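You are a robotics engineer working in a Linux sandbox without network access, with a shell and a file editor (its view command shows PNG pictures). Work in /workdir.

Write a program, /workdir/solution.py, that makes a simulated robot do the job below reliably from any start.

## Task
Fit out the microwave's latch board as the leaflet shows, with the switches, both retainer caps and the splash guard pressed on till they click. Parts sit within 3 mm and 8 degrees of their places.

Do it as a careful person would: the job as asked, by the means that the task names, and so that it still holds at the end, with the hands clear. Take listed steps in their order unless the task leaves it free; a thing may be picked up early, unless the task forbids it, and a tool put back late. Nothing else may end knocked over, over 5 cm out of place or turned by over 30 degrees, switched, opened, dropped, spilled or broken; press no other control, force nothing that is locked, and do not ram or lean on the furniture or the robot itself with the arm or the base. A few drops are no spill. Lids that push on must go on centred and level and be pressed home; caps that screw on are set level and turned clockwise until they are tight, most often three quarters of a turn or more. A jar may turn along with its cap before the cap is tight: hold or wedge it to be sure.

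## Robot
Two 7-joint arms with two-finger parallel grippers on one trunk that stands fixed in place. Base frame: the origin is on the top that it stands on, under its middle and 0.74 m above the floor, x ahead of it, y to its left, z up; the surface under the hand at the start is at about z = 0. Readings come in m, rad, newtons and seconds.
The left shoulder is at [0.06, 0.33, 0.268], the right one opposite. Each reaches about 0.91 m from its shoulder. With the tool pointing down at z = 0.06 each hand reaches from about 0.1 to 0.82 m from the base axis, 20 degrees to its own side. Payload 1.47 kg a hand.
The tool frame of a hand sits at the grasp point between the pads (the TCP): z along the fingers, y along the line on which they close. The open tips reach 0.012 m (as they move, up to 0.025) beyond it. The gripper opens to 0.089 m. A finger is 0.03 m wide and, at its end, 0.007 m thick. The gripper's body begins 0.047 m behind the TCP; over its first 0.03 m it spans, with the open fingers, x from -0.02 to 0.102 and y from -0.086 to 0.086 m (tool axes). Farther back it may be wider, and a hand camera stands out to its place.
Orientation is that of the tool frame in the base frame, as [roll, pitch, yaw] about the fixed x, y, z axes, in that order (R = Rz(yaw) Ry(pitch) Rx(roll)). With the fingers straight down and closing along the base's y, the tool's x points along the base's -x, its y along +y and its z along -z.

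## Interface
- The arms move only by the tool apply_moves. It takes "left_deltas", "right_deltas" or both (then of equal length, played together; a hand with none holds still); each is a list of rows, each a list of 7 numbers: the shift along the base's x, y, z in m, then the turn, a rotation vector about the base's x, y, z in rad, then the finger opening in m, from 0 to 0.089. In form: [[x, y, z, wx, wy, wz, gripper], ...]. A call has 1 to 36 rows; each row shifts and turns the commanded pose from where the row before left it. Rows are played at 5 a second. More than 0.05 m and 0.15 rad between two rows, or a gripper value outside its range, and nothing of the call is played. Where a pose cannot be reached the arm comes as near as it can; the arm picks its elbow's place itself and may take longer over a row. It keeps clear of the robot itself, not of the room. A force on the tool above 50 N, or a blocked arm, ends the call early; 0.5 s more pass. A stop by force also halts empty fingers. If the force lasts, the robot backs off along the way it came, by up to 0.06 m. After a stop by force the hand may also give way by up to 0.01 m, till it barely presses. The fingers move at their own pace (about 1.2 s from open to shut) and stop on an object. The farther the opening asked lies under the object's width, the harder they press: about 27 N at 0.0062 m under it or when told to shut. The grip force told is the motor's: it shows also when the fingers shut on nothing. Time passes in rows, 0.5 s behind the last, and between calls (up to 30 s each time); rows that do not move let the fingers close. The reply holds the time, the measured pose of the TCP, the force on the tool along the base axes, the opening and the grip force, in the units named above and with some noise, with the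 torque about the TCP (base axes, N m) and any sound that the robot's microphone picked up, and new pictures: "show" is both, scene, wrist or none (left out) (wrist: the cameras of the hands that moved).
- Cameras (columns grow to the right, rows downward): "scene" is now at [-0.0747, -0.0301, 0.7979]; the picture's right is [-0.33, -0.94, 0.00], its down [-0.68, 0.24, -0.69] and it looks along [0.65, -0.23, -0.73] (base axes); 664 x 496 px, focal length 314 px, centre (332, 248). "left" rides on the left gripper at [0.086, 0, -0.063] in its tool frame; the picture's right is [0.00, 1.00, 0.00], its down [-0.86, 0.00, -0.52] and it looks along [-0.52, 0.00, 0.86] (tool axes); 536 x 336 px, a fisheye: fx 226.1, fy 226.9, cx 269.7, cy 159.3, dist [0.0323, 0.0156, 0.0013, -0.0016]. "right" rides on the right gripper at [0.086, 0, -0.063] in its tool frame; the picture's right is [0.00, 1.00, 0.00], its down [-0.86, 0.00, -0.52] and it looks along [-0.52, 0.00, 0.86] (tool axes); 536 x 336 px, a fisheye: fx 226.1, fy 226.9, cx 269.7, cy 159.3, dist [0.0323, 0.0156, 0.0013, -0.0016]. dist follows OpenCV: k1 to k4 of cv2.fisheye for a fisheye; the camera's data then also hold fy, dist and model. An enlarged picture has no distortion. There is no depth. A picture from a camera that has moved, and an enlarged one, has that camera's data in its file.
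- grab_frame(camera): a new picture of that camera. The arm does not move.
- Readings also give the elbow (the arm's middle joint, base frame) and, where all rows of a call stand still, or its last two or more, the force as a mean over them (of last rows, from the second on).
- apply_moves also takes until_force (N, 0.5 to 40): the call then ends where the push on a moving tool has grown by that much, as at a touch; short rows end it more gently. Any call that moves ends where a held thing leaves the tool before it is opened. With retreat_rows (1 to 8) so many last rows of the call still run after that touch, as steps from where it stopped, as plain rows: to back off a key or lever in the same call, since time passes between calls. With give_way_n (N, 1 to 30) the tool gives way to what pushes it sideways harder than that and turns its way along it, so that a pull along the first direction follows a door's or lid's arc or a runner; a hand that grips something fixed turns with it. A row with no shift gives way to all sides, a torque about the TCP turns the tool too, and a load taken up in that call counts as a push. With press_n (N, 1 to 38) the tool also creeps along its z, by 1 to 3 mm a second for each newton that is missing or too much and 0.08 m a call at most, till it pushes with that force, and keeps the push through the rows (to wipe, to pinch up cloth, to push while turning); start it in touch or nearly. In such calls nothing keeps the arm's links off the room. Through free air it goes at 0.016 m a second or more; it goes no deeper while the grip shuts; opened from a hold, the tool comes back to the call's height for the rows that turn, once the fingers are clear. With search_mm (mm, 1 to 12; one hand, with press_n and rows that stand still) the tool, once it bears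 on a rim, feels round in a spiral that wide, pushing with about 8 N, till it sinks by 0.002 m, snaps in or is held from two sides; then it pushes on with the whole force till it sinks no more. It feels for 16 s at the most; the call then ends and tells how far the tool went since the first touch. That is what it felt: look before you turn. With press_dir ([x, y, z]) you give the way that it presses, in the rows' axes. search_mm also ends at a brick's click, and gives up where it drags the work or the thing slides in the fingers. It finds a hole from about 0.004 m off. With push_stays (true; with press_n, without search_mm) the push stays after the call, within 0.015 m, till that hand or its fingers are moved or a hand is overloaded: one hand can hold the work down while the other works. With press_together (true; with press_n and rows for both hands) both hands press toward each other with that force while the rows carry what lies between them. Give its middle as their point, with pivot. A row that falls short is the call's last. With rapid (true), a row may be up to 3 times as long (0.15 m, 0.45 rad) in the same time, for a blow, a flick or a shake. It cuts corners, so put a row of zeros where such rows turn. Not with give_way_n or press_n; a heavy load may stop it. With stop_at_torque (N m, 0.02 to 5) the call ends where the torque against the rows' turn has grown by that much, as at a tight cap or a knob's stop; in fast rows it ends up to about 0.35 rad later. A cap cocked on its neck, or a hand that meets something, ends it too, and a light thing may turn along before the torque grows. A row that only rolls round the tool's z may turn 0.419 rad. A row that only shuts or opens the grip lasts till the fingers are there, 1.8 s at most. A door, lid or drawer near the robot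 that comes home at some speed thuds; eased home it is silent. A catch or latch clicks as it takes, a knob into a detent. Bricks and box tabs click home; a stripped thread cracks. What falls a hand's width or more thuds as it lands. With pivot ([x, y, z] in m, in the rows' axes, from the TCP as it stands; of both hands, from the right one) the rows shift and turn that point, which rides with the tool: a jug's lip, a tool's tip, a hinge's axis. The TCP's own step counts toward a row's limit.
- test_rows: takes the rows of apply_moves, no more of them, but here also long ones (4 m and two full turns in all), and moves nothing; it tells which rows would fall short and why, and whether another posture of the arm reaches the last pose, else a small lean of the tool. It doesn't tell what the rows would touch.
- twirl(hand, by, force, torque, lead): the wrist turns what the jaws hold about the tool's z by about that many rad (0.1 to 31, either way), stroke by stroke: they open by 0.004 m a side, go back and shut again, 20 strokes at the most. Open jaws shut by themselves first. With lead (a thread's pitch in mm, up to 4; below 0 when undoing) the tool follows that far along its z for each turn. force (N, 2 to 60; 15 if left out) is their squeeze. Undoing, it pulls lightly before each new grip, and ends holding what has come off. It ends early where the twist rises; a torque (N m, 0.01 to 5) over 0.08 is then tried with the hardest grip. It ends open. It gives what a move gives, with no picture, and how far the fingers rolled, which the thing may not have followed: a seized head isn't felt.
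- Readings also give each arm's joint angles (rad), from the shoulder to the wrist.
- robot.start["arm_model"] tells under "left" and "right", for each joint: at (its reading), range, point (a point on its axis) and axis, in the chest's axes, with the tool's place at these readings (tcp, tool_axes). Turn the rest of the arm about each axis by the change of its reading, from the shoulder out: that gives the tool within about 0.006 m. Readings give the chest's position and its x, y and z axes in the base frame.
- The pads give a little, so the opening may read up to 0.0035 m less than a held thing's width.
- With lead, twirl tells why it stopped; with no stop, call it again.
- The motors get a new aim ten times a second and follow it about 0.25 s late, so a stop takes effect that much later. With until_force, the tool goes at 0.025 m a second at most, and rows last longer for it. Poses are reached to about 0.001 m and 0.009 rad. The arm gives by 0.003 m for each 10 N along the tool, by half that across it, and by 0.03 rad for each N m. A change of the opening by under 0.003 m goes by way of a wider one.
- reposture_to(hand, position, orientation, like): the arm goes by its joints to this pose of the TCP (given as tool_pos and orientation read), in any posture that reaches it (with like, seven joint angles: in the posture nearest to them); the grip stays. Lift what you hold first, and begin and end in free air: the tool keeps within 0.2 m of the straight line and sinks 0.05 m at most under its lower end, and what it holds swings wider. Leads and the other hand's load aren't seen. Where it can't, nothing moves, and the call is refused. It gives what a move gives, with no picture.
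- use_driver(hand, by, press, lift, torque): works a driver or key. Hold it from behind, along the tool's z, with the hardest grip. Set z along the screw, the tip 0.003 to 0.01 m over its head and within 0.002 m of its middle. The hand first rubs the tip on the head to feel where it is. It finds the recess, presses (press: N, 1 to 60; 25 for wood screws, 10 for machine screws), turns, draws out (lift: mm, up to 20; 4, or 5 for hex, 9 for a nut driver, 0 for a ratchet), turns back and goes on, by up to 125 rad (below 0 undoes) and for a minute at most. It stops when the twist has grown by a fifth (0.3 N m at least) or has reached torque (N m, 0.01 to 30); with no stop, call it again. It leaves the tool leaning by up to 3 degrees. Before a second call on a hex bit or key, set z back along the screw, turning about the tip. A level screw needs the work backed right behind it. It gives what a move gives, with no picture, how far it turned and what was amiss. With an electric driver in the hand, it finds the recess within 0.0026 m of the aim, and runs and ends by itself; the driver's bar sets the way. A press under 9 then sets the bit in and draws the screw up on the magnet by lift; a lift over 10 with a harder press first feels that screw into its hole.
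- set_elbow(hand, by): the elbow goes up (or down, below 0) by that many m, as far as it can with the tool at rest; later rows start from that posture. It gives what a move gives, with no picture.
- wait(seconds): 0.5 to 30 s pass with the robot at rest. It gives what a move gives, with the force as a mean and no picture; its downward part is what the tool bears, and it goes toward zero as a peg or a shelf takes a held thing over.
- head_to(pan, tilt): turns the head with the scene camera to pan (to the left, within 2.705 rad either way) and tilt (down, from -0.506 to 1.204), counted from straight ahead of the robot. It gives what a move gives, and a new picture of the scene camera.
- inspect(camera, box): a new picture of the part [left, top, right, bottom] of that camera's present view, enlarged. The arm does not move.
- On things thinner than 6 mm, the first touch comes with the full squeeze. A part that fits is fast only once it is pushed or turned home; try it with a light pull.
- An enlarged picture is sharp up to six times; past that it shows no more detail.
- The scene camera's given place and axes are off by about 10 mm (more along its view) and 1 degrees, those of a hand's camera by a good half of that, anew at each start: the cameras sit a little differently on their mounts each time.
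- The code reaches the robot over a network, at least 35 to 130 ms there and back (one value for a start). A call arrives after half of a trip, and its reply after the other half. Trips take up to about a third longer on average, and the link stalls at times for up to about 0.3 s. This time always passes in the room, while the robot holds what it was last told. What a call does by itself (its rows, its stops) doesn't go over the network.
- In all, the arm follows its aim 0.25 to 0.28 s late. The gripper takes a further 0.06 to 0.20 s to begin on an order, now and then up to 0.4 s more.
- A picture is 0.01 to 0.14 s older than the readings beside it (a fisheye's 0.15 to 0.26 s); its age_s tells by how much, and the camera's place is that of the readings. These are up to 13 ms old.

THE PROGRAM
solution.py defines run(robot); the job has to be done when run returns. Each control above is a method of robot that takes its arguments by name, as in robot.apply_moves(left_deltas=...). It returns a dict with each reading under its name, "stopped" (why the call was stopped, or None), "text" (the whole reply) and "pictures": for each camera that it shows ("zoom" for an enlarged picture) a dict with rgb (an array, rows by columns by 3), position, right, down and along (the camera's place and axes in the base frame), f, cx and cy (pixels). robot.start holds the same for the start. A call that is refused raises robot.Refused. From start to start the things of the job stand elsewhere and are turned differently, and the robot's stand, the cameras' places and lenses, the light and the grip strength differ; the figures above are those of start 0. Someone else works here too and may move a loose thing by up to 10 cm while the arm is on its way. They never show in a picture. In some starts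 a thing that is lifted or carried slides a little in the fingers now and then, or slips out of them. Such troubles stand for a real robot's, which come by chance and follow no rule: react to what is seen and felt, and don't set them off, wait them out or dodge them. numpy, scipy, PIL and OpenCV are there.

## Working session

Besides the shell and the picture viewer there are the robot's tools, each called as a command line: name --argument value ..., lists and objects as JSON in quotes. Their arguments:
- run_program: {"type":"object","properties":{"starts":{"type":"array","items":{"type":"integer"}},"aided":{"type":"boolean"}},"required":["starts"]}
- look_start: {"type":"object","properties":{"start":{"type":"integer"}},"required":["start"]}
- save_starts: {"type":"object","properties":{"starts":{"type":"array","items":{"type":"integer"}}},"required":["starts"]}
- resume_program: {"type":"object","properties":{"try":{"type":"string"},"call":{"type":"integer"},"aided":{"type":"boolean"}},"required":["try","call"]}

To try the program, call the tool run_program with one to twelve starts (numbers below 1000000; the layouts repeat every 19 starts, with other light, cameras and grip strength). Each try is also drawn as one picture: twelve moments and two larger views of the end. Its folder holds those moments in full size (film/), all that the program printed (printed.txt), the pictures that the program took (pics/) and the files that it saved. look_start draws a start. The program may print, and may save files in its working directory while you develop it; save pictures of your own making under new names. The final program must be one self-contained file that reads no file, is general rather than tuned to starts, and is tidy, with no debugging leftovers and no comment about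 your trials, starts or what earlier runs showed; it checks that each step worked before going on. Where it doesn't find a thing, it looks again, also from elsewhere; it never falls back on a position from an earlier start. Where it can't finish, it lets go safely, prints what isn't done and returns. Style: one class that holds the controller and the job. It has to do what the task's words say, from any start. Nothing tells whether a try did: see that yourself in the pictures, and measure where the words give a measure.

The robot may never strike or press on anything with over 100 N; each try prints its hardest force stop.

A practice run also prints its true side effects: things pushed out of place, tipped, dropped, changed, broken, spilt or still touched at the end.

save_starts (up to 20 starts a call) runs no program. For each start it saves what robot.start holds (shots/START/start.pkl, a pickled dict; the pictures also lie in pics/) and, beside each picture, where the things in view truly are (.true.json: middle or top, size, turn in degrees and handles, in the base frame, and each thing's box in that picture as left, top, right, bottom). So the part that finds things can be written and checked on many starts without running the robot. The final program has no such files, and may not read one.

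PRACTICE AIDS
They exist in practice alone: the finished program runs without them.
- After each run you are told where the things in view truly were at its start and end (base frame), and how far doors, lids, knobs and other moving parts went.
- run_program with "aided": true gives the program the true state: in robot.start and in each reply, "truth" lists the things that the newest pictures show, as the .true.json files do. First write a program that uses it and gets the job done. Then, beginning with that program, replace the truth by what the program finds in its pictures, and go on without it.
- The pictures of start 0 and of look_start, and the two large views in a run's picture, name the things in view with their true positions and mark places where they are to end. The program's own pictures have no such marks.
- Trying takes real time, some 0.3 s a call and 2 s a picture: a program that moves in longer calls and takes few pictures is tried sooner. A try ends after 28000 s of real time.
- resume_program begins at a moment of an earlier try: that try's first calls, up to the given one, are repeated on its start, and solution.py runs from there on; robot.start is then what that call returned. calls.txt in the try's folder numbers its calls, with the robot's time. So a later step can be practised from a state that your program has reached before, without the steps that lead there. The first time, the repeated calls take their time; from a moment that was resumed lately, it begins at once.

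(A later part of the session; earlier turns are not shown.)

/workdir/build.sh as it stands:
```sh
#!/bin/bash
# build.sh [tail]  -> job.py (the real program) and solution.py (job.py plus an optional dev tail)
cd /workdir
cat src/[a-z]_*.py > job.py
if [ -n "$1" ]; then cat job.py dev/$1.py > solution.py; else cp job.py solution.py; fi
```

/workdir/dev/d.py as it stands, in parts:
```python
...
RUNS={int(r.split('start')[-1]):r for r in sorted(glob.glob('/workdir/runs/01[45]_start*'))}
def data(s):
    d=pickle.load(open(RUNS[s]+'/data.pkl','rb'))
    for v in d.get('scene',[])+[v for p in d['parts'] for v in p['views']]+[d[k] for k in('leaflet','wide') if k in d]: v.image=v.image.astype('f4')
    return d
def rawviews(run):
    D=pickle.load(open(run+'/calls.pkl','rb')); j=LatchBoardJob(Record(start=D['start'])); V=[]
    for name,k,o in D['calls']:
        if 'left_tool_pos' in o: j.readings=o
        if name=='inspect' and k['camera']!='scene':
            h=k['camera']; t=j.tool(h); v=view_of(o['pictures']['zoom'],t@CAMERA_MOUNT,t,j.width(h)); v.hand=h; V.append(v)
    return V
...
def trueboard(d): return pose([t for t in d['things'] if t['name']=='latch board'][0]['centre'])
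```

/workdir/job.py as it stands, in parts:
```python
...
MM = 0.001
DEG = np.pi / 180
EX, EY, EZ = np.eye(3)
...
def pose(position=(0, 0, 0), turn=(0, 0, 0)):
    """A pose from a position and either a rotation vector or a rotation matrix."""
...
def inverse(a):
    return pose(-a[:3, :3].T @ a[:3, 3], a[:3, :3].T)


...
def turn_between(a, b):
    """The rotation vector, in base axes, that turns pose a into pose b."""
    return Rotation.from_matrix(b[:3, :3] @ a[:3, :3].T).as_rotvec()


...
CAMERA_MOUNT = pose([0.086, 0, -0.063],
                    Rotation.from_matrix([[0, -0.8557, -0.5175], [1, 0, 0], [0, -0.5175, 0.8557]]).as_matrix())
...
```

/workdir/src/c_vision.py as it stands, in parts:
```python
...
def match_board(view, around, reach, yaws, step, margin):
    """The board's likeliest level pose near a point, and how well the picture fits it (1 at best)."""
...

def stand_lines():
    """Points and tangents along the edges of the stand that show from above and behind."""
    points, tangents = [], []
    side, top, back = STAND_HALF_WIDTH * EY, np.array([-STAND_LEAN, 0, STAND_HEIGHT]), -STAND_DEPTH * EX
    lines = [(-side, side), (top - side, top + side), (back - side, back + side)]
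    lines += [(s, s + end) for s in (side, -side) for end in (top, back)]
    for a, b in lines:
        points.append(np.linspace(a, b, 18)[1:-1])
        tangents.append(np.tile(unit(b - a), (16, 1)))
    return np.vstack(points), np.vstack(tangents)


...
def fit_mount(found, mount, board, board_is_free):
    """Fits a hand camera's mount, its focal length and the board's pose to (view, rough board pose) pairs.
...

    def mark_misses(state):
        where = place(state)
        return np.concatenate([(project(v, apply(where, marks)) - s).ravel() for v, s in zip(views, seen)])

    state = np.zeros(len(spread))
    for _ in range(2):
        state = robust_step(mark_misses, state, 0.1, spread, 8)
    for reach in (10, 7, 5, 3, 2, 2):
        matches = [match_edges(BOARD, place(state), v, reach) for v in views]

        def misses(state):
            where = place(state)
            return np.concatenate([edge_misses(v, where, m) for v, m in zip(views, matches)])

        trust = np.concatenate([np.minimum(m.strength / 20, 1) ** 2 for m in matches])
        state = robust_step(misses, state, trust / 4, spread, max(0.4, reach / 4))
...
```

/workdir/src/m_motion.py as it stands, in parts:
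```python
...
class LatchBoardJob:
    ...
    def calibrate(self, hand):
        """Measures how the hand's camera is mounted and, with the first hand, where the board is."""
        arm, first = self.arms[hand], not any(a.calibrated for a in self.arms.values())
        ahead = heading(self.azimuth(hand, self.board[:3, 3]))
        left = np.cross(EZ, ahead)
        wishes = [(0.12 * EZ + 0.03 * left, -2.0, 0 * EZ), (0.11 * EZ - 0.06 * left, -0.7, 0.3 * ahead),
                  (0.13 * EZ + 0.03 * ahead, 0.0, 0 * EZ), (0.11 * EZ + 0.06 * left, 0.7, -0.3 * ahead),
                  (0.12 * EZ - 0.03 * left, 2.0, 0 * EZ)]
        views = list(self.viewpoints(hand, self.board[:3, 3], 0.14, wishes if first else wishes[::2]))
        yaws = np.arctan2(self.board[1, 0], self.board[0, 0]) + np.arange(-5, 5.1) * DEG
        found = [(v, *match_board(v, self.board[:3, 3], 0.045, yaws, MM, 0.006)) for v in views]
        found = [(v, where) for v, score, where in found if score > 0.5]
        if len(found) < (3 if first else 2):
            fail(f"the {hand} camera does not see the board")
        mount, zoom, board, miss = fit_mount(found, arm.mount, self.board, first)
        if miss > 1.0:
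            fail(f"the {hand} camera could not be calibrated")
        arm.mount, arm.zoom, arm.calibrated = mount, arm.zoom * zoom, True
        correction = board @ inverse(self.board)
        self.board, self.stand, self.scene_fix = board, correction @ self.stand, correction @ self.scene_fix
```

View /tmp/a.png

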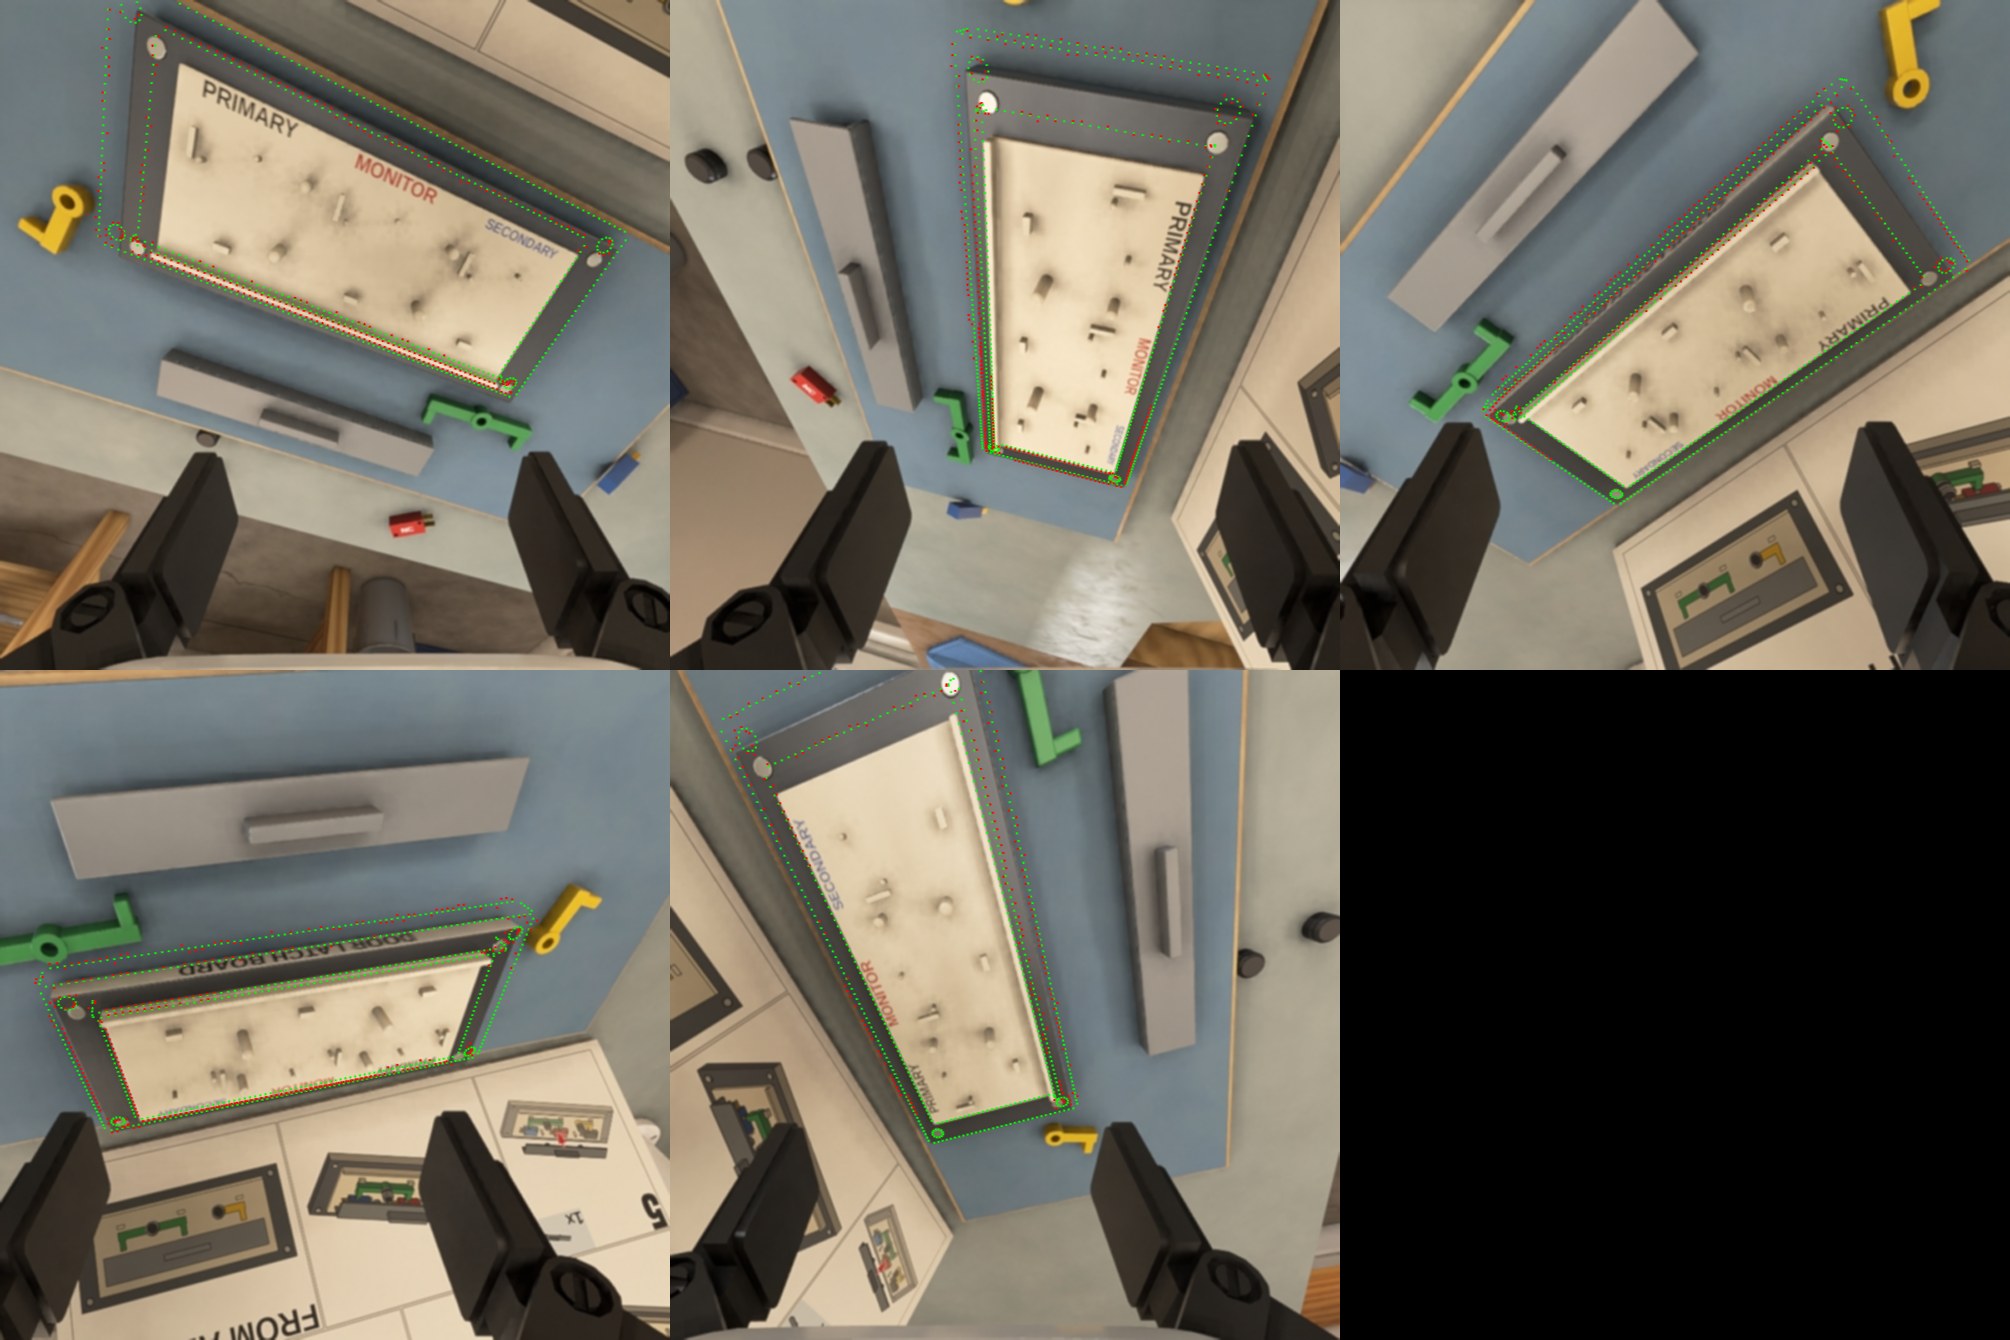

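```bash
cd /workdir; python3 - <<'E'
s=open('src/c_vision.py').read()
s=s.replace('''def stand_lines():''','''def match_board_closely(view, board):
    """Where the board seems to be in a hand camera's view, whose height may be off too."""
    yaws = np.arctan2(board[1, 0], board[0, 0]) + np.arange(-4, 4.1, 1.6) * DEG
    return max((match_board(view, board[:3, 3] + lift * EZ, 0.05, yaws, 1.5 * MM, 0.006)
                for lift in np.arange(-24, 25, 4) * MM), key=lambda found: found[0])


def stand_lines():''')
s=s.replace("for reach in (10, 7, 5, 3, 2, 2):","for reach in (12, 9, 7, 5, 3, 2, 2):")
open('src/c_vision.py','w').write(s)
s=open('src/m_motion.py').read()
s=s.replace('''        yaws = np.arctan2(self.board[1, 0], self.board[0, 0]) + np.arange(-5, 5.1) * DEG
        found = [(v, *match_board(v, self.board[:3, 3], 0.045, yaws, MM, 0.006)) for v in views]
''','''        found = [(v, *match_board_closely(v, self.board)) for v in views]
''')
open('src/m_motion.py','w').write(s)
E
./build.sh; cat > dev/t_cal2.py <<'E'
from d import *
for s in sorted(RUNS):
    d=data(s); VV=rawviews(RUNS[s]); B=trueboard(d); b=B@pose([.01,-.01,0],[0,0,.03]); t=time.time(); out=[]
    for V in (VV[:5],VV[5:8]):
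        F=[(v,*match_board_closely(v,b)) for v in V]
        m,z,b,miss=fit_mount([(v,w) for v,sc,w in F],CAMERA_MOUNT,b,len(V)==5); e=inverse(CAMERA_MOUNT)@m
        out+=[round(min(f[1] for f in F),2),np.r_[e[:3,3],turn_between(np.eye(4),e)].round(4)*1000,round(miss,2)]
    e=inverse(B)@b
    print(s,e[:3,3]*1000,round(turn_between(np.eye(4),e)[2]/DEG,2),*out,round(time.time()-t,1))
E
cd dev; python3 t_cal2.py
```

```text
0 [-0.17 -0.45 -0.09] 0.16 0.83 [-1.9  1.3  1.5 -1.2  1.  -0.9] 0.28 0.87 [ 1.4 -2.9 -4.   9.6  1.4  2.9] 0.32 8.6
1 [ 0.07  0.02 -0.09] -0.12 0.79 [ 1.7  2.5 -0.3  1.3 -1.1  3.8] 0.22 0.8 [ 0.9 -4.8 10.  -4.   1.   3.2] 0.26 9.0
2 [-0.12  0.09 -0.07] 0.0 0.77 [ 0.4 -3.   2.7 -6.6 -4.4  6.7] 0.39 0.84 [ 4.1  5.2  2.4 -0.7  3.1 -1.3] 0.39 8.9
3 [ 0.21 -0.01 -0.15] 0.25 0.84 [ 6.8 -8.4 -1.9 10.  -1.   2.2] 0.31 0.86 [-2.2  2.8 12.9  3.2 -2.3 -2.6] 0.28 8.3
4 [-0.    0.09 -0.21] -0.0 0.87 [-0.2  6.  -0.3  2.2 11.4 -0.7] 0.34 0.89 [ -1.3  -1.1 -10.7  -2.5  -5.2  -4.6] 0.41 8.2
5 [ 0.01 -0.01  0.01] -0.05 0.82 [ 4.7 -5.3  1.1  2.8  7.3 -0.5] 0.23 0.8 [ 0.6 -0.1  8.  -4.1 -4.  -5. ] 0.25 8.3
6 [-0.14 -0.09 -0.04] -0.17 0.89 [-1.7 -1.9 -1.  -3.3 -5.1  3.3] 0.23 0.89 [ 3.9  2.4 -3.2 -2.7  9.9 -7.2] 0.26 8.5
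7 [-0.05 -0.1   0.04] 0.11 0.83 [-1.6  3.2  0.7  2.2  3.9 -4. ] 0.25 0.81 [-2.4 -4.3 -5.8  6.1  3.6 -5.2] 0.23 8.9
8 [0.09 0.09 0.  ] -0.05 0.85 [-4.8 -1.7 -6.5  0.1 -0.5 -5.8] 0.19 0.87 [ 1.6  7.  -3.3 -4.2  2.   5.1] 0.24 7.4
9 [-0.03 -0.03 -0.01] -0.01 0.83 [ 4.2 -4.1  7.7 -2.9  5.5  6.4] 0.24 0.79 [-2.3  3.2 14.3 -3.9  4.6 -1.3] 0.24 8.4
10 [ 0.05  0.02 -0.1 ] -0.05 0.86 [  1.5   2.9 -14.3  -0.8   3.3   2.2] 0.21 0.84 [ 4.2  5.4 -4.  12.6  5.2 14.9] 0.24 9.6
12 [ 0.15 -0.06  0.07] 0.08 0.85 [-2.6 -4.5  1.1 -0.3 -1.5 -0.5] 0.32 0.87 [ 4.2  3.4 14.3  7.2  5.4 -1.3] 0.42 9.4
13 [0.03 0.04 0.16] -0.14 0.86 [-2.7  2.5  5.3  9.3 -5.2  0.5] 0.22 0.86 [ 1.2 -6.1  2.7 -0.5  0.7  0.4] 0.24 7.7
14 [-0.13 -0.06 -0.11] -0.07 0.83 [-2.1  4.1  3.3 -3.2  4.5 -1.8] 0.24 0.85 [ -7.1   3.6  -0.1   6.5  -1.2 -10.8] 0.21 8.3
16 [-0.02 -0.01 -0.01] -0.07 0.76 [-1.4  1.5 -6.5 -9.2 -6.3  7.7] 0.17 0.86 [ -0.9   7.2 -14.2  -4.1  -7.4  -0.2] 0.23 9.1
17 [ 0.02 -0.04 -0.05] -0.1 0.82 [-3.9  7.1 -0.7 15.1  1.6 -4.8] 0.22 0.82 [ 0.1  3.8 -1.  -7.5  4.4  3.5] 0.29 8.5
```

```bash
cd /workdir && ls -la . src dev && cat build.sh && cat src/a_geometry.py src/b_things.py
```

```text
.:
total 128
drwxr-xr-x  8 agent agent  4096 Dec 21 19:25 .
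drwxr-xr-x 22 root  root   4096 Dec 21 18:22 ..
-rwxr-xr-x  1 agent agent   239 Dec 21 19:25 build.sh
drwxr-xr-x  3 agent agent  4096 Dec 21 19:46 dev
-rw-r--r--  1 agent agent    71 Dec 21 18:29 devlib.py
-rw-r--r--  1 agent agent 40397 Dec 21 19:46 job.py
-rw-r--r--  1 agent agent   595 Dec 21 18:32 mont.py
drwxr-xr-x  2 agent agent  4096 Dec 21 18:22 pics
drwxr-xr-x 32 agent agent  4096 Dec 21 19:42 runs
drwxr-xr-x 21 agent agent  4096 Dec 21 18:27 shots
-rw-r--r--  1 agent agent 40397 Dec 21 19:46 solution.py
drwxr-xr-x  2 agent agent  4096 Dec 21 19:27 src
drwxr-xr-x  3 agent agent  4096 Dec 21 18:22 start0
-rw-r--r--  1 agent agent   592 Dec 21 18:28 tab.py

dev:
total 120
drwxr-xr-x 3 agent agent 4096 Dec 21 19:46 .
drwxr-xr-x 8 agent agent 4096 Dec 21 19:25 ..
drwxr-xr-x 2 agent agent 4096 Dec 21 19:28 __pycache__
-rw-r--r-- 1 agent agent 3318 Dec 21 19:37 collect.py
-rw-r--r-- 1 agent agent 1975 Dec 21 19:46 d.py
-rw-r--r-- 1 agent agent 2928 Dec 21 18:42 fit_board.py
-rw-r--r-- 1 agent agent 3041 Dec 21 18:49 fit_board2.py
-rw-r--r-- 1 agent agent  826 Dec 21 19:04 fit_guard.py
-rw-r--r-- 1 agent agent 2090 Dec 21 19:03 fit_parts.py
-rw-r--r-- 1 agent agent 2183 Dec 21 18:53 fit_pins.py
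-rw-r--r-- 1 agent agent 4899 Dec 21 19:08 geo.py
-rw-r--r-- 1 agent agent 3612 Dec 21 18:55 h.py
-rw-r--r-- 1 agent agent  460 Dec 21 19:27 logged.py
-rw-r--r-- 1 agent agent  657 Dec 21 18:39 show.py
-rw-r--r-- 1 agent agent 1131 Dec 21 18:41 sift_ba.py
-rw-r--r-- 1 agent agent  912 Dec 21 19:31 t_arm.py
-rw-r--r-- 1 agent agent  987 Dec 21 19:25 t_board.py
-rw-r--r-- 1 agent agent  604 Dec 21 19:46 t_cal.py
-rw-r--r-- 1 agent agent  567 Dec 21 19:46 t_cal2.py
-rw-r--r-- 1 agent agent  953 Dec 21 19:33 t_drift.py
-rw-r--r-- 1 agent agent 1209 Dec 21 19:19 t_hand.py
-rw-r--r-- 1 agent agent 1454 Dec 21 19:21 t_leaf.py
-rw-r--r-- 1 agent agent 1484 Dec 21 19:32 t_overlay.py
-rw-r--r-- 1 agent agent 1313 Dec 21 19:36 t_reach.py
-rw-r--r-- 1 agent agent 1149 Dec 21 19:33 t_rep.py
-rw-r--r-- 1 agent agent  634 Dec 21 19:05 t_scale.py
-rw-r--r-- 1 agent agent  899 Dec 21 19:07 t_still.py
-rw-r--r-- 1 agent agent 5844 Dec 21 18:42 vis.py

src:
total 56
drwxr-xr-x 2 agent agent  4096 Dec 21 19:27 .
drwxr-xr-x 8 agent agent  4096 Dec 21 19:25 ..
-rw-r--r-- 1 agent agent  9208 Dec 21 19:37 a_geometry.py
-rw-r--r-- 1 agent agent  6457 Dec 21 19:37 b_things.py
-rw-r--r-- 1 agent agent 11399 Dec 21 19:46 c_vision.py
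-rw-r--r-- 1 agent agent 13333 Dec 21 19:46 m_motion.py
#!/bin/bash
# build.sh [tail]  -> job.py (the real program) and solution.py (job.py plus an optional dev tail)
cd /workdir
cat src/[a-z]_*.py > job.py
if [ -n "$1" ]; then cat job.py dev/$1.py > solution.py; else cp job.py solution.py; fi
"""Fit out a microwave's latch board: three switches, two levers, two caps and the splash guard.

The head camera finds the board, the leaflet stand and the loose parts. The hand cameras are
calibrated on the board and measure each part by fitting its shape to close-up pictures. A part
that lies badly is first laid down upright in a free place. Each part is then put on under force
control, pressed till it clicks, and looked at again in its place.

Lengths are metres, except in the shape tables, which are in millimetres. A pose is a 4x4 matrix.
"""
from functools import lru_cache
from itertools import product
from types import SimpleNamespace as Record

import cv2
import numpy as np
from scipy.spatial import ConvexHull
from scipy.spatial.transform import Rotation

MM = 0.001
DEG = np.pi / 180
EX, EY, EZ = np.eye(3)


# ---------------------------------------------------------------- poses

def unit(v):
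    return v / (np.linalg.norm(v, axis=-1, keepdims=True) + 1e-12)


def pose(position=(0, 0, 0), turn=(0, 0, 0)):
    """A pose from a position and either a rotation vector or a rotation matrix."""
    turn = np.array(turn, float)
    result = np.eye(4)
    result[:3, :3] = cv2.Rodrigues(turn)[0] if turn.ndim == 1 else turn
    result[:3, 3] = position
    return result


def twist(six):
    return pose(six[:3], six[3:6])


def inverse(a):
    return pose(-a[:3, :3].T @ a[:3, 3], a[:3, :3].T)


def apply(a, points):
    return points @ a[:3, :3].T + a[:3, 3]


def shifted(a, by):
    return pose(by) @ a


def turn_between(a, b):
    """The rotation vector, in base axes, that turns pose a into pose b."""
    return Rotation.from_matrix(b[:3, :3] @ a[:3, :3].T).as_rotvec()


def angle(u, v):
    return np.arccos(np.clip(unit(u) @ unit(v), -1, 1))


def swing(u, v):
    """The shortest rotation vector that takes direction u to direction v."""
    axis = np.cross(u, v)
    if np.linalg.norm(axis) < 1e-7:
        axis = np.cross(u, EY)
    return unit(axis) * angle(u, v)


def heading(yaw):
    return np.array([np.cos(yaw), np.sin(yaw), 0])


def wrap(a):
    return (a + np.pi) % (2 * np.pi) - np.pi


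def tool_pose(position, yaw, lean=(0, 0, 0)):
    """The fingers point down, the camera stands out toward yaw, and then the whole hand leans."""
    return pose(position, lean) @ pose(turn=yaw * EZ) @ np.diag([1.0, -1, -1, 1])


def yaw_and_lean(tool):
    lean = swing(-EZ, tool[:3, 2])
    ahead = pose(turn=-lean)[:3, :3] @ tool[:3, 0]
    return np.arctan2(ahead[1], ahead[0]), lean


# ---------------------------------------------------------------- shapes

def box(x0, x1, y0, y1, z0, z1, bevel=0.0, paint="body", kind="box"):
    return Record(kind=kind, lo=np.array([x0, y0, z0]) * MM, hi=np.array([x1, y1, z1]) * MM,
                  bevel=bevel * MM, paint=paint)


def cylinder(x, y, radius, z0, z1, bevel=0.0, paint="body", kind="cylinder"):
    return box(x - radius, x + radius, y - radius, y + radius, z0, z1, bevel, paint, kind)


def hole(x, y, radius, z0, z1):
    return cylinder(x, y, radius, z0, z1, kind="hole")


def solids(shape):
    return [s for s in shape if s.kind != "hole"]


def distance(shape, points):
    """The signed distance of points from a shape."""
    result = np.full(points.shape[:-1], np.inf)
    for s in solids(shape):
        centred = np.abs(points - (s.lo + s.hi) / 2)
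        gap = centred - (s.hi - s.lo) / 2
        if s.kind == "cylinder":
            gap[..., 0] = np.hypot(centred[..., 0], centred[..., 1]) - (s.hi[0] - s.lo[0]) / 2
            gap[..., 1] = -1
        outside = np.sqrt((np.maximum(gap, 0) ** 2).sum(-1))
        result = np.minimum(result, outside + np.minimum(gap.max(-1), 0))
    return result


def hidden(shape, points, eye):
    """Which of the points the shape hides from the eye."""
    ray = eye - points
    ray = np.where(np.abs(ray) < 1e-9, 1e-9, ray)
    result = np.zeros(len(points), bool)
    for s in solids(shape):
        a, b = (s.lo - points) / ray, (s.hi - points) / ray
        enter, leave = np.minimum(a, b).max(1), np.maximum(a, b).min(1)
        if s.kind == "cylinder":
            start, way = (points - (s.lo + s.hi) / 2)[:, :2], ray[:, :2]
            square, cross = (way ** 2).sum(1), (start * way).sum(1)
            excess = (start ** 2).sum(1) - ((s.hi[0] - s.lo[0]) / 2) ** 2
            root = np.sqrt(np.maximum(cross ** 2 - square * excess, 0))
            enter = np.maximum(enter, (-cross - root) / square)
            leave = np.minimum(leave, (-cross + root) / square)
        result |= (leave > np.maximum(enter, 0) + 1e-9) & (enter < 1)
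    return result


def grid(lo, hi, step):
    spans = [np.linspace(a, b, int(np.ceil((b - a) / step - 1e-9)) + 1) for a, b in zip(lo, hi)]
    return np.stack(np.meshgrid(*spans, indexing="ij"), -1).reshape(-1, len(spans))


def skin(shape, step):
    """Points on the surfaces of a shape's solids, about step apart."""
    points = []
    for s in solids(shape):
        if s.kind == "box":
            inner = grid(s.lo, s.hi, step)
            points.append(inner[(np.isclose(inner, s.lo) | np.isclose(inner, s.hi)).any(1)])
        else:
            radius = (s.hi[0] - s.lo[0]) / 2
            count = 4 * max(4, int(np.ceil(np.pi * radius / 2 / step)))
            ring = np.array([heading(a) for a in np.arange(count) * 2 * np.pi / count]) * radius
            for axial in grid(s.lo + [radius, radius, 0], s.hi - [radius, radius, 0], step):
                points += [axial + ring, axial[None]]
    return np.vstack(points)


def corners(shape):
    """The corners of a shape's convex hull."""
    points = skin(shape, 1.0)
    return points[ConvexHull(points).vertices]


def edge_points(shape, step):
    """Samples along a shape's edges: place, tangent, and the normals of the two faces that meet."""
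    rows = []

    def add(place, tangent, first, second, bevel, is_hole):
        ones = np.ones((len(place), 1))
        rows.append(np.hstack([place, tangent * ones, first * ones, second * ones,
                               bevel * ones, is_hole * ones]))

    for s in shape:
        middle, half = (s.lo + s.hi) / 2, (s.hi - s.lo) / 2
        if s.kind == "box":
            for along, u, v in product(range(3), (-1, 1), (-1, 1)):
                if half[along] > 0.75 * MM:
                    count = max(2, int(2 * half[along] / step))
                    tangent, first, second = np.roll(np.eye(3), -along, 0) * [[1], [u], [v]]
                    share = np.linspace(-1, 1, count + 2)[1:-1, None]
                    add(middle + half * (share * tangent + first + second),
                        tangent, first, second, s.bevel, False)
        else:
            count = max(12, int(2 * np.pi * half[0] / step))
            ring = np.array([heading(a) for a in np.arange(count) * 2 * np.pi / count])
            for end in (-EZ, EZ):
                add(middle + half * (ring + end), np.cross(EZ, ring), end,
                    -ring if s.kind == "hole" else ring, s.bevel, s.kind == "hole")
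    rows = np.vstack(rows)
    place, first, second, is_hole = rows[:, :3], rows[:, 6:9], rows[:, 9:12], rows[:, 13] > 0
    thin = 0.1 * MM
    buried = ((distance(shape, place + thin * (first - second / 2)) < 0)
              | (distance(shape, place + thin * (second - first / 2)) < 0))
    at_surface = ((distance(shape, place - thin * first) < 0)
                  & (distance(shape, place + thin * first) > 0))
    return rows[np.where(is_hole, at_surface, ~buried)]


def model(shape, step):
    return Record(shape=shape, step=step, edges=edge_points(shape, step), corners=corners(shape))


def visible_edges(thing, eye):
    """The edge samples of a model that show from the eye: places, tangents and outward normals."""
    rows = [thing.edges]
    for s in thing.shape:
        middle, half = (s.lo + s.hi) / 2, (s.hi - s.lo) / 2
        toward = (eye - middle) * [1, 1, 0]
        sine = half[0] / (np.linalg.norm(toward) + 1e-9)
        if s.kind == "cylinder" and half[2] > MM and sine < 1:
            toward = unit(toward)
            share = np.linspace(-1, 1, max(2, int(2 * half[2] / thing.step)) + 2)[1:-1, None]
            for side in (-1, 1):
                out = toward * sine + side * np.cross(EZ, toward) * np.sqrt(1 - sine ** 2)
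                rest = np.r_[EZ, unit(out + 0.3 * toward), unit(out - 0.3 * toward), 0, 0]
                rows.append(np.hstack([middle + half * (out + share * EZ),
                                       np.tile(rest, (len(share), 1))]))
    rows = np.vstack(rows)
    facing = np.stack([(rows[:, k:k + 3] * (eye - rows[:, :3])).sum(1) > 0 for k in (6, 9)], 1)
    keep = np.where(rows[:, 13] > 0, facing[:, 0], facing.any(1))
    place, tangent, first, second, bevel, is_hole = np.split(rows[keep], [3, 6, 9, 12, 13], 1)
    rim = ~facing[keep].all(1)
    both = first + second * (1 - is_hole)
    out = unit(np.cross(tangent, eye - place))
    out *= np.where((out * both).sum(1, keepdims=True) < 0, -1, 1)
    seen = ~hidden(thing.shape, place + 0.1 * MM * both, eye)
    place = place + bevel * (np.where(rim[:, None], out, both * 0.707) - both)
    return Record(place=place[seen], tangent=tangent[seen], out=out[seen], rim=rim[seen])


# ---------------------------------------------------------------- the things of the job

# The latch board's frame lies in the middle of its plate's top, with x toward the rail.
PLATE_HEIGHT = 0.030
STATIONS = (-66, 0, 66)
LEVER_POSTS = (-40, 33)
PLATE = [box(-40, 40, -95.9, 95.9, -4.25, 0), box(36.9, 40, -95.9, 95.9, 0, 6, 0.5)]
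FIXTURE = [box(-49.6, 49.6, -114.7, 114.7, -18, -4.25)]
FIXTURE += [cylinder(x, y, 3.45, -4.25, -2.45) for x, y in product((-41, 41), (-106, 106))]
STUDS = [cylinder(14, y, 3, 0, 16.7) for y in LEVER_POSTS]
STUDS += [cylinder(-17.7, y, 2.6, 0, 11.5) for y in (-36, 36)]
STUDS += [s for y in STATIONS for s in (
    cylinder(-10.3, y - 15.4, 1.3, 0, 7.5), cylinder(-19.9, y + 6.9, 1.3, 0, 7.5),
    box(-21, -9.2, y - 21.5, y - 18.7, 0, 4.2), box(21.3, 24.7, y - 4, y + 4, 0, 5.1))]
JOB_BOARD = [box(-62, 158, -225, 225, -30, -18)]
BOARD = model(PLATE + FIXTURE, 3 * MM)

# The leaflet stand's frame lies in the middle of the sheet's lower edge, with x to the reader.
STAND_HALF_WIDTH, STAND_DEPTH, STAND_HEIGHT, STAND_LEAN = 0.21, 0.193, 0.265, 0.152

# A part's frame lies in its underside, with the axes of the board when the part is in its place.
SWITCH = [box(-7.95, 7.95, -13.95, 13.95, 0, 10.1), box(7.95, 10, 1.8, 5.8, 2.7, 7.4, 0.4, "white"),
          hole(4.8, -11.1, 1.86, 0, 10.1), hole(-4.8, 11.1, 1.86, 0, 10.1)]
SWITCH += [box(x - 0.3, x + 0.3, 13.95, 22.8, 2.7, 7.4, paint="brass") for x in (-4.5, 4.5)]
HUB = [cylinder(0, 0, 7.05, 0, 9.5, 0.5), hole(0, 0, 3.4, 0, 9.5)]
SHORT_LEVER = HUB + [box(-4, 4, -30.3, 0, 0, 8.5, 0.4), box(-14.9, -4, -29.2, -23, 0.1, 8.4, 0.6)]
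LONG_LEVER = HUB + [box(-4, 4, -37, 37, 0, 8.5, 0.4)]
LONG_LEVER += [box(-14.8, -4, y, y + 6, 0.1, 8.4, 0.6) for y in (-36, 30)]
CAP = [cylinder(0, 0, 7.5, 0, 10.5, 1.0)]
GUARD = [box(-13.6, 13.6, -87.8, 87.8, 12.3, 15, 0.3), box(-13.6, -12, -87.8, 87.8, 0.3, 12.3, 0.3),
         box(-3.7, 2.9, -25, 25, 15, 26.8, 0.6)]
GUARD += [s for y in (-36, 36) for s in (cylinder(-0.55, y, 5.55, 0.2, 12.3, 0.3),
                                         hole(-0.55, y, 4.1, 0.2, 11))]


def stand_distance(points):
    """About how far points, given in the stand's frame, are from the leaflet stand."""
    x, y, z = np.moveaxis(points, -1, 0)
    along = np.clip((z * STAND_HEIGHT - x * STAND_LEAN) / (STAND_HEIGHT ** 2 + STAND_LEAN ** 2), 0, 1)
    gap = np.hypot(x + along * STAND_LEAN, z - along * STAND_HEIGHT)
    within = (x * STAND_HEIGHT + z * STAND_LEAN < 0) & (z < STAND_HEIGHT) & (x > -STAND_DEPTH)
    return np.hypot(np.where(within, 0, gap), np.maximum(np.abs(y) - STAND_HALF_WIDTH, 0))


# ---------------------------------------------------------------- the hand

OPEN = 0.089
CAMERA_MOUNT = pose([0.086, 0, -0.063],
                    Rotation.from_matrix([[0, -0.8557, -0.5175], [1, 0, 0], [0, -0.5175, 0.8557]]).as_matrix())


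def tip_reach(opening):
    """How far the fingertips reach beyond the grasp point."""
    return np.interp(opening, [0.024, 0.04, 0.06, 0.075, OPEN], [0.0252, 0.024, 0.0213, 0.0175, 0.012])


def finger_shape(inner, outer):
    """The room that the fingers sweep between two openings, in the tool's frame."""
    near, far = inner / 2 / MM, outer / 2 / MM
    tip, back = tip_reach(inner) / MM, tip_reach(outer) / MM
    shape = []
    for half_width, start, end, low, high in ((15.2, near, far + 6.6, back - 41, tip),
                                              (9, near + 3, far + 13.3, back - 41, tip - 8),
                                              (12, near + 3, far + 20, back - 58, tip - 40),
                                              (9, near, far + 36, back - 75, tip - 53),
                                              (9, near, far + 52, back - 95, tip - 63)):
        shape += [box(-half_width, half_width, start, end, low, high),
                  box(-half_width, half_width, -end, -start, low, high)]
    return shape


HAND_BODY = [box(-24, 24, -50, 50, -80, -37), box(-39, 39, -54, 54, -190, -70),
             box(70, 110, -20, 20, -103, -60), box(30, 80, -8, 8, -125, -80),
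             box(-62, -30, -21, 21, -127, -74)]


@lru_cache
def hand_skin(opening_mm):
    """Points on the hand, with the room that its fingers take up to that opening."""
    return skin(HAND_BODY + finger_shape(0, opening_mm * MM), 0.03)


# ---------------------------------------------------------------- the arm

def arm_frames(arm, joints):
    """Each joint's point and axis, and the tool's pose, at these joint angles."""
    frame, points, axes = arm.chest, [], []
    for point, axis, turned in zip(arm.points, arm.axes, joints - arm.zero):
        points.append(apply(frame, point))
        axes.append(frame[:3, :3] @ axis)
        turn = cv2.Rodrigues(axis * turned)[0]
        frame = frame @ pose(point - turn @ point, turn)
    return np.array(points), np.array(axes), frame @ arm.tool


def solve_arm(arm, joints, goal, first_free=0):
    """The nearest joint angles that put the tool at the goal, or None. Rows move the arm that way."""
    joints = np.array(joints, float)
    for _ in range(16):
        points, axes, tool = arm_frames(arm, joints)
        error = np.r_[goal[:3, 3] - tool[:3, 3], 0.3 * turn_between(tool, goal)]
        if np.abs(error).max() < MM:
            free = ((joints > arm.limits[:, 0] + 0.06) & (joints < arm.limits[:, 1] - 0.06)).all()
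            return joints if free and np.linalg.norm(points[5] - points[0]) < 0.63 else None
        slopes = np.vstack([np.cross(axes, tool[:3, 3] - points).T, 0.3 * axes.T])[:, first_free:]
        change = slopes.T @ np.linalg.solve(slopes @ slopes.T + 2e-5 * np.eye(6), error)
        joints[first_free:] += change * min(1, 0.45 / np.abs(change).max())
    return None


def arm_balls(arm, joints):
    """The centres and radii of balls that cover the arm, with the housings beside its joints."""
    points, axes, tool = arm_frames(arm, joints)
    shoulder, elbow, wrist = points[0], points[3], points[5]
    housing = -0.075 * arm.side * axes[1]
    centres = [*np.linspace(shoulder, points[2], 8)[1:],
               *(np.linspace(shoulder, points[2], 8)[:4] + housing),
               *(elbow + k * axes[3] for k in (-0.055, 0.055)),
               *np.linspace(wrist + axes[4] * ((elbow - wrist) @ axes[4]), wrist, 8),
               *(wrist + k * axes[5] for k in (-0.04, 0.04)), tool[:3, 3] - 0.24 * tool[:3, 2]]
    return np.array(centres), np.array([0.06] * 13 + [0.055] * 8 + [0.048] * 3)
```

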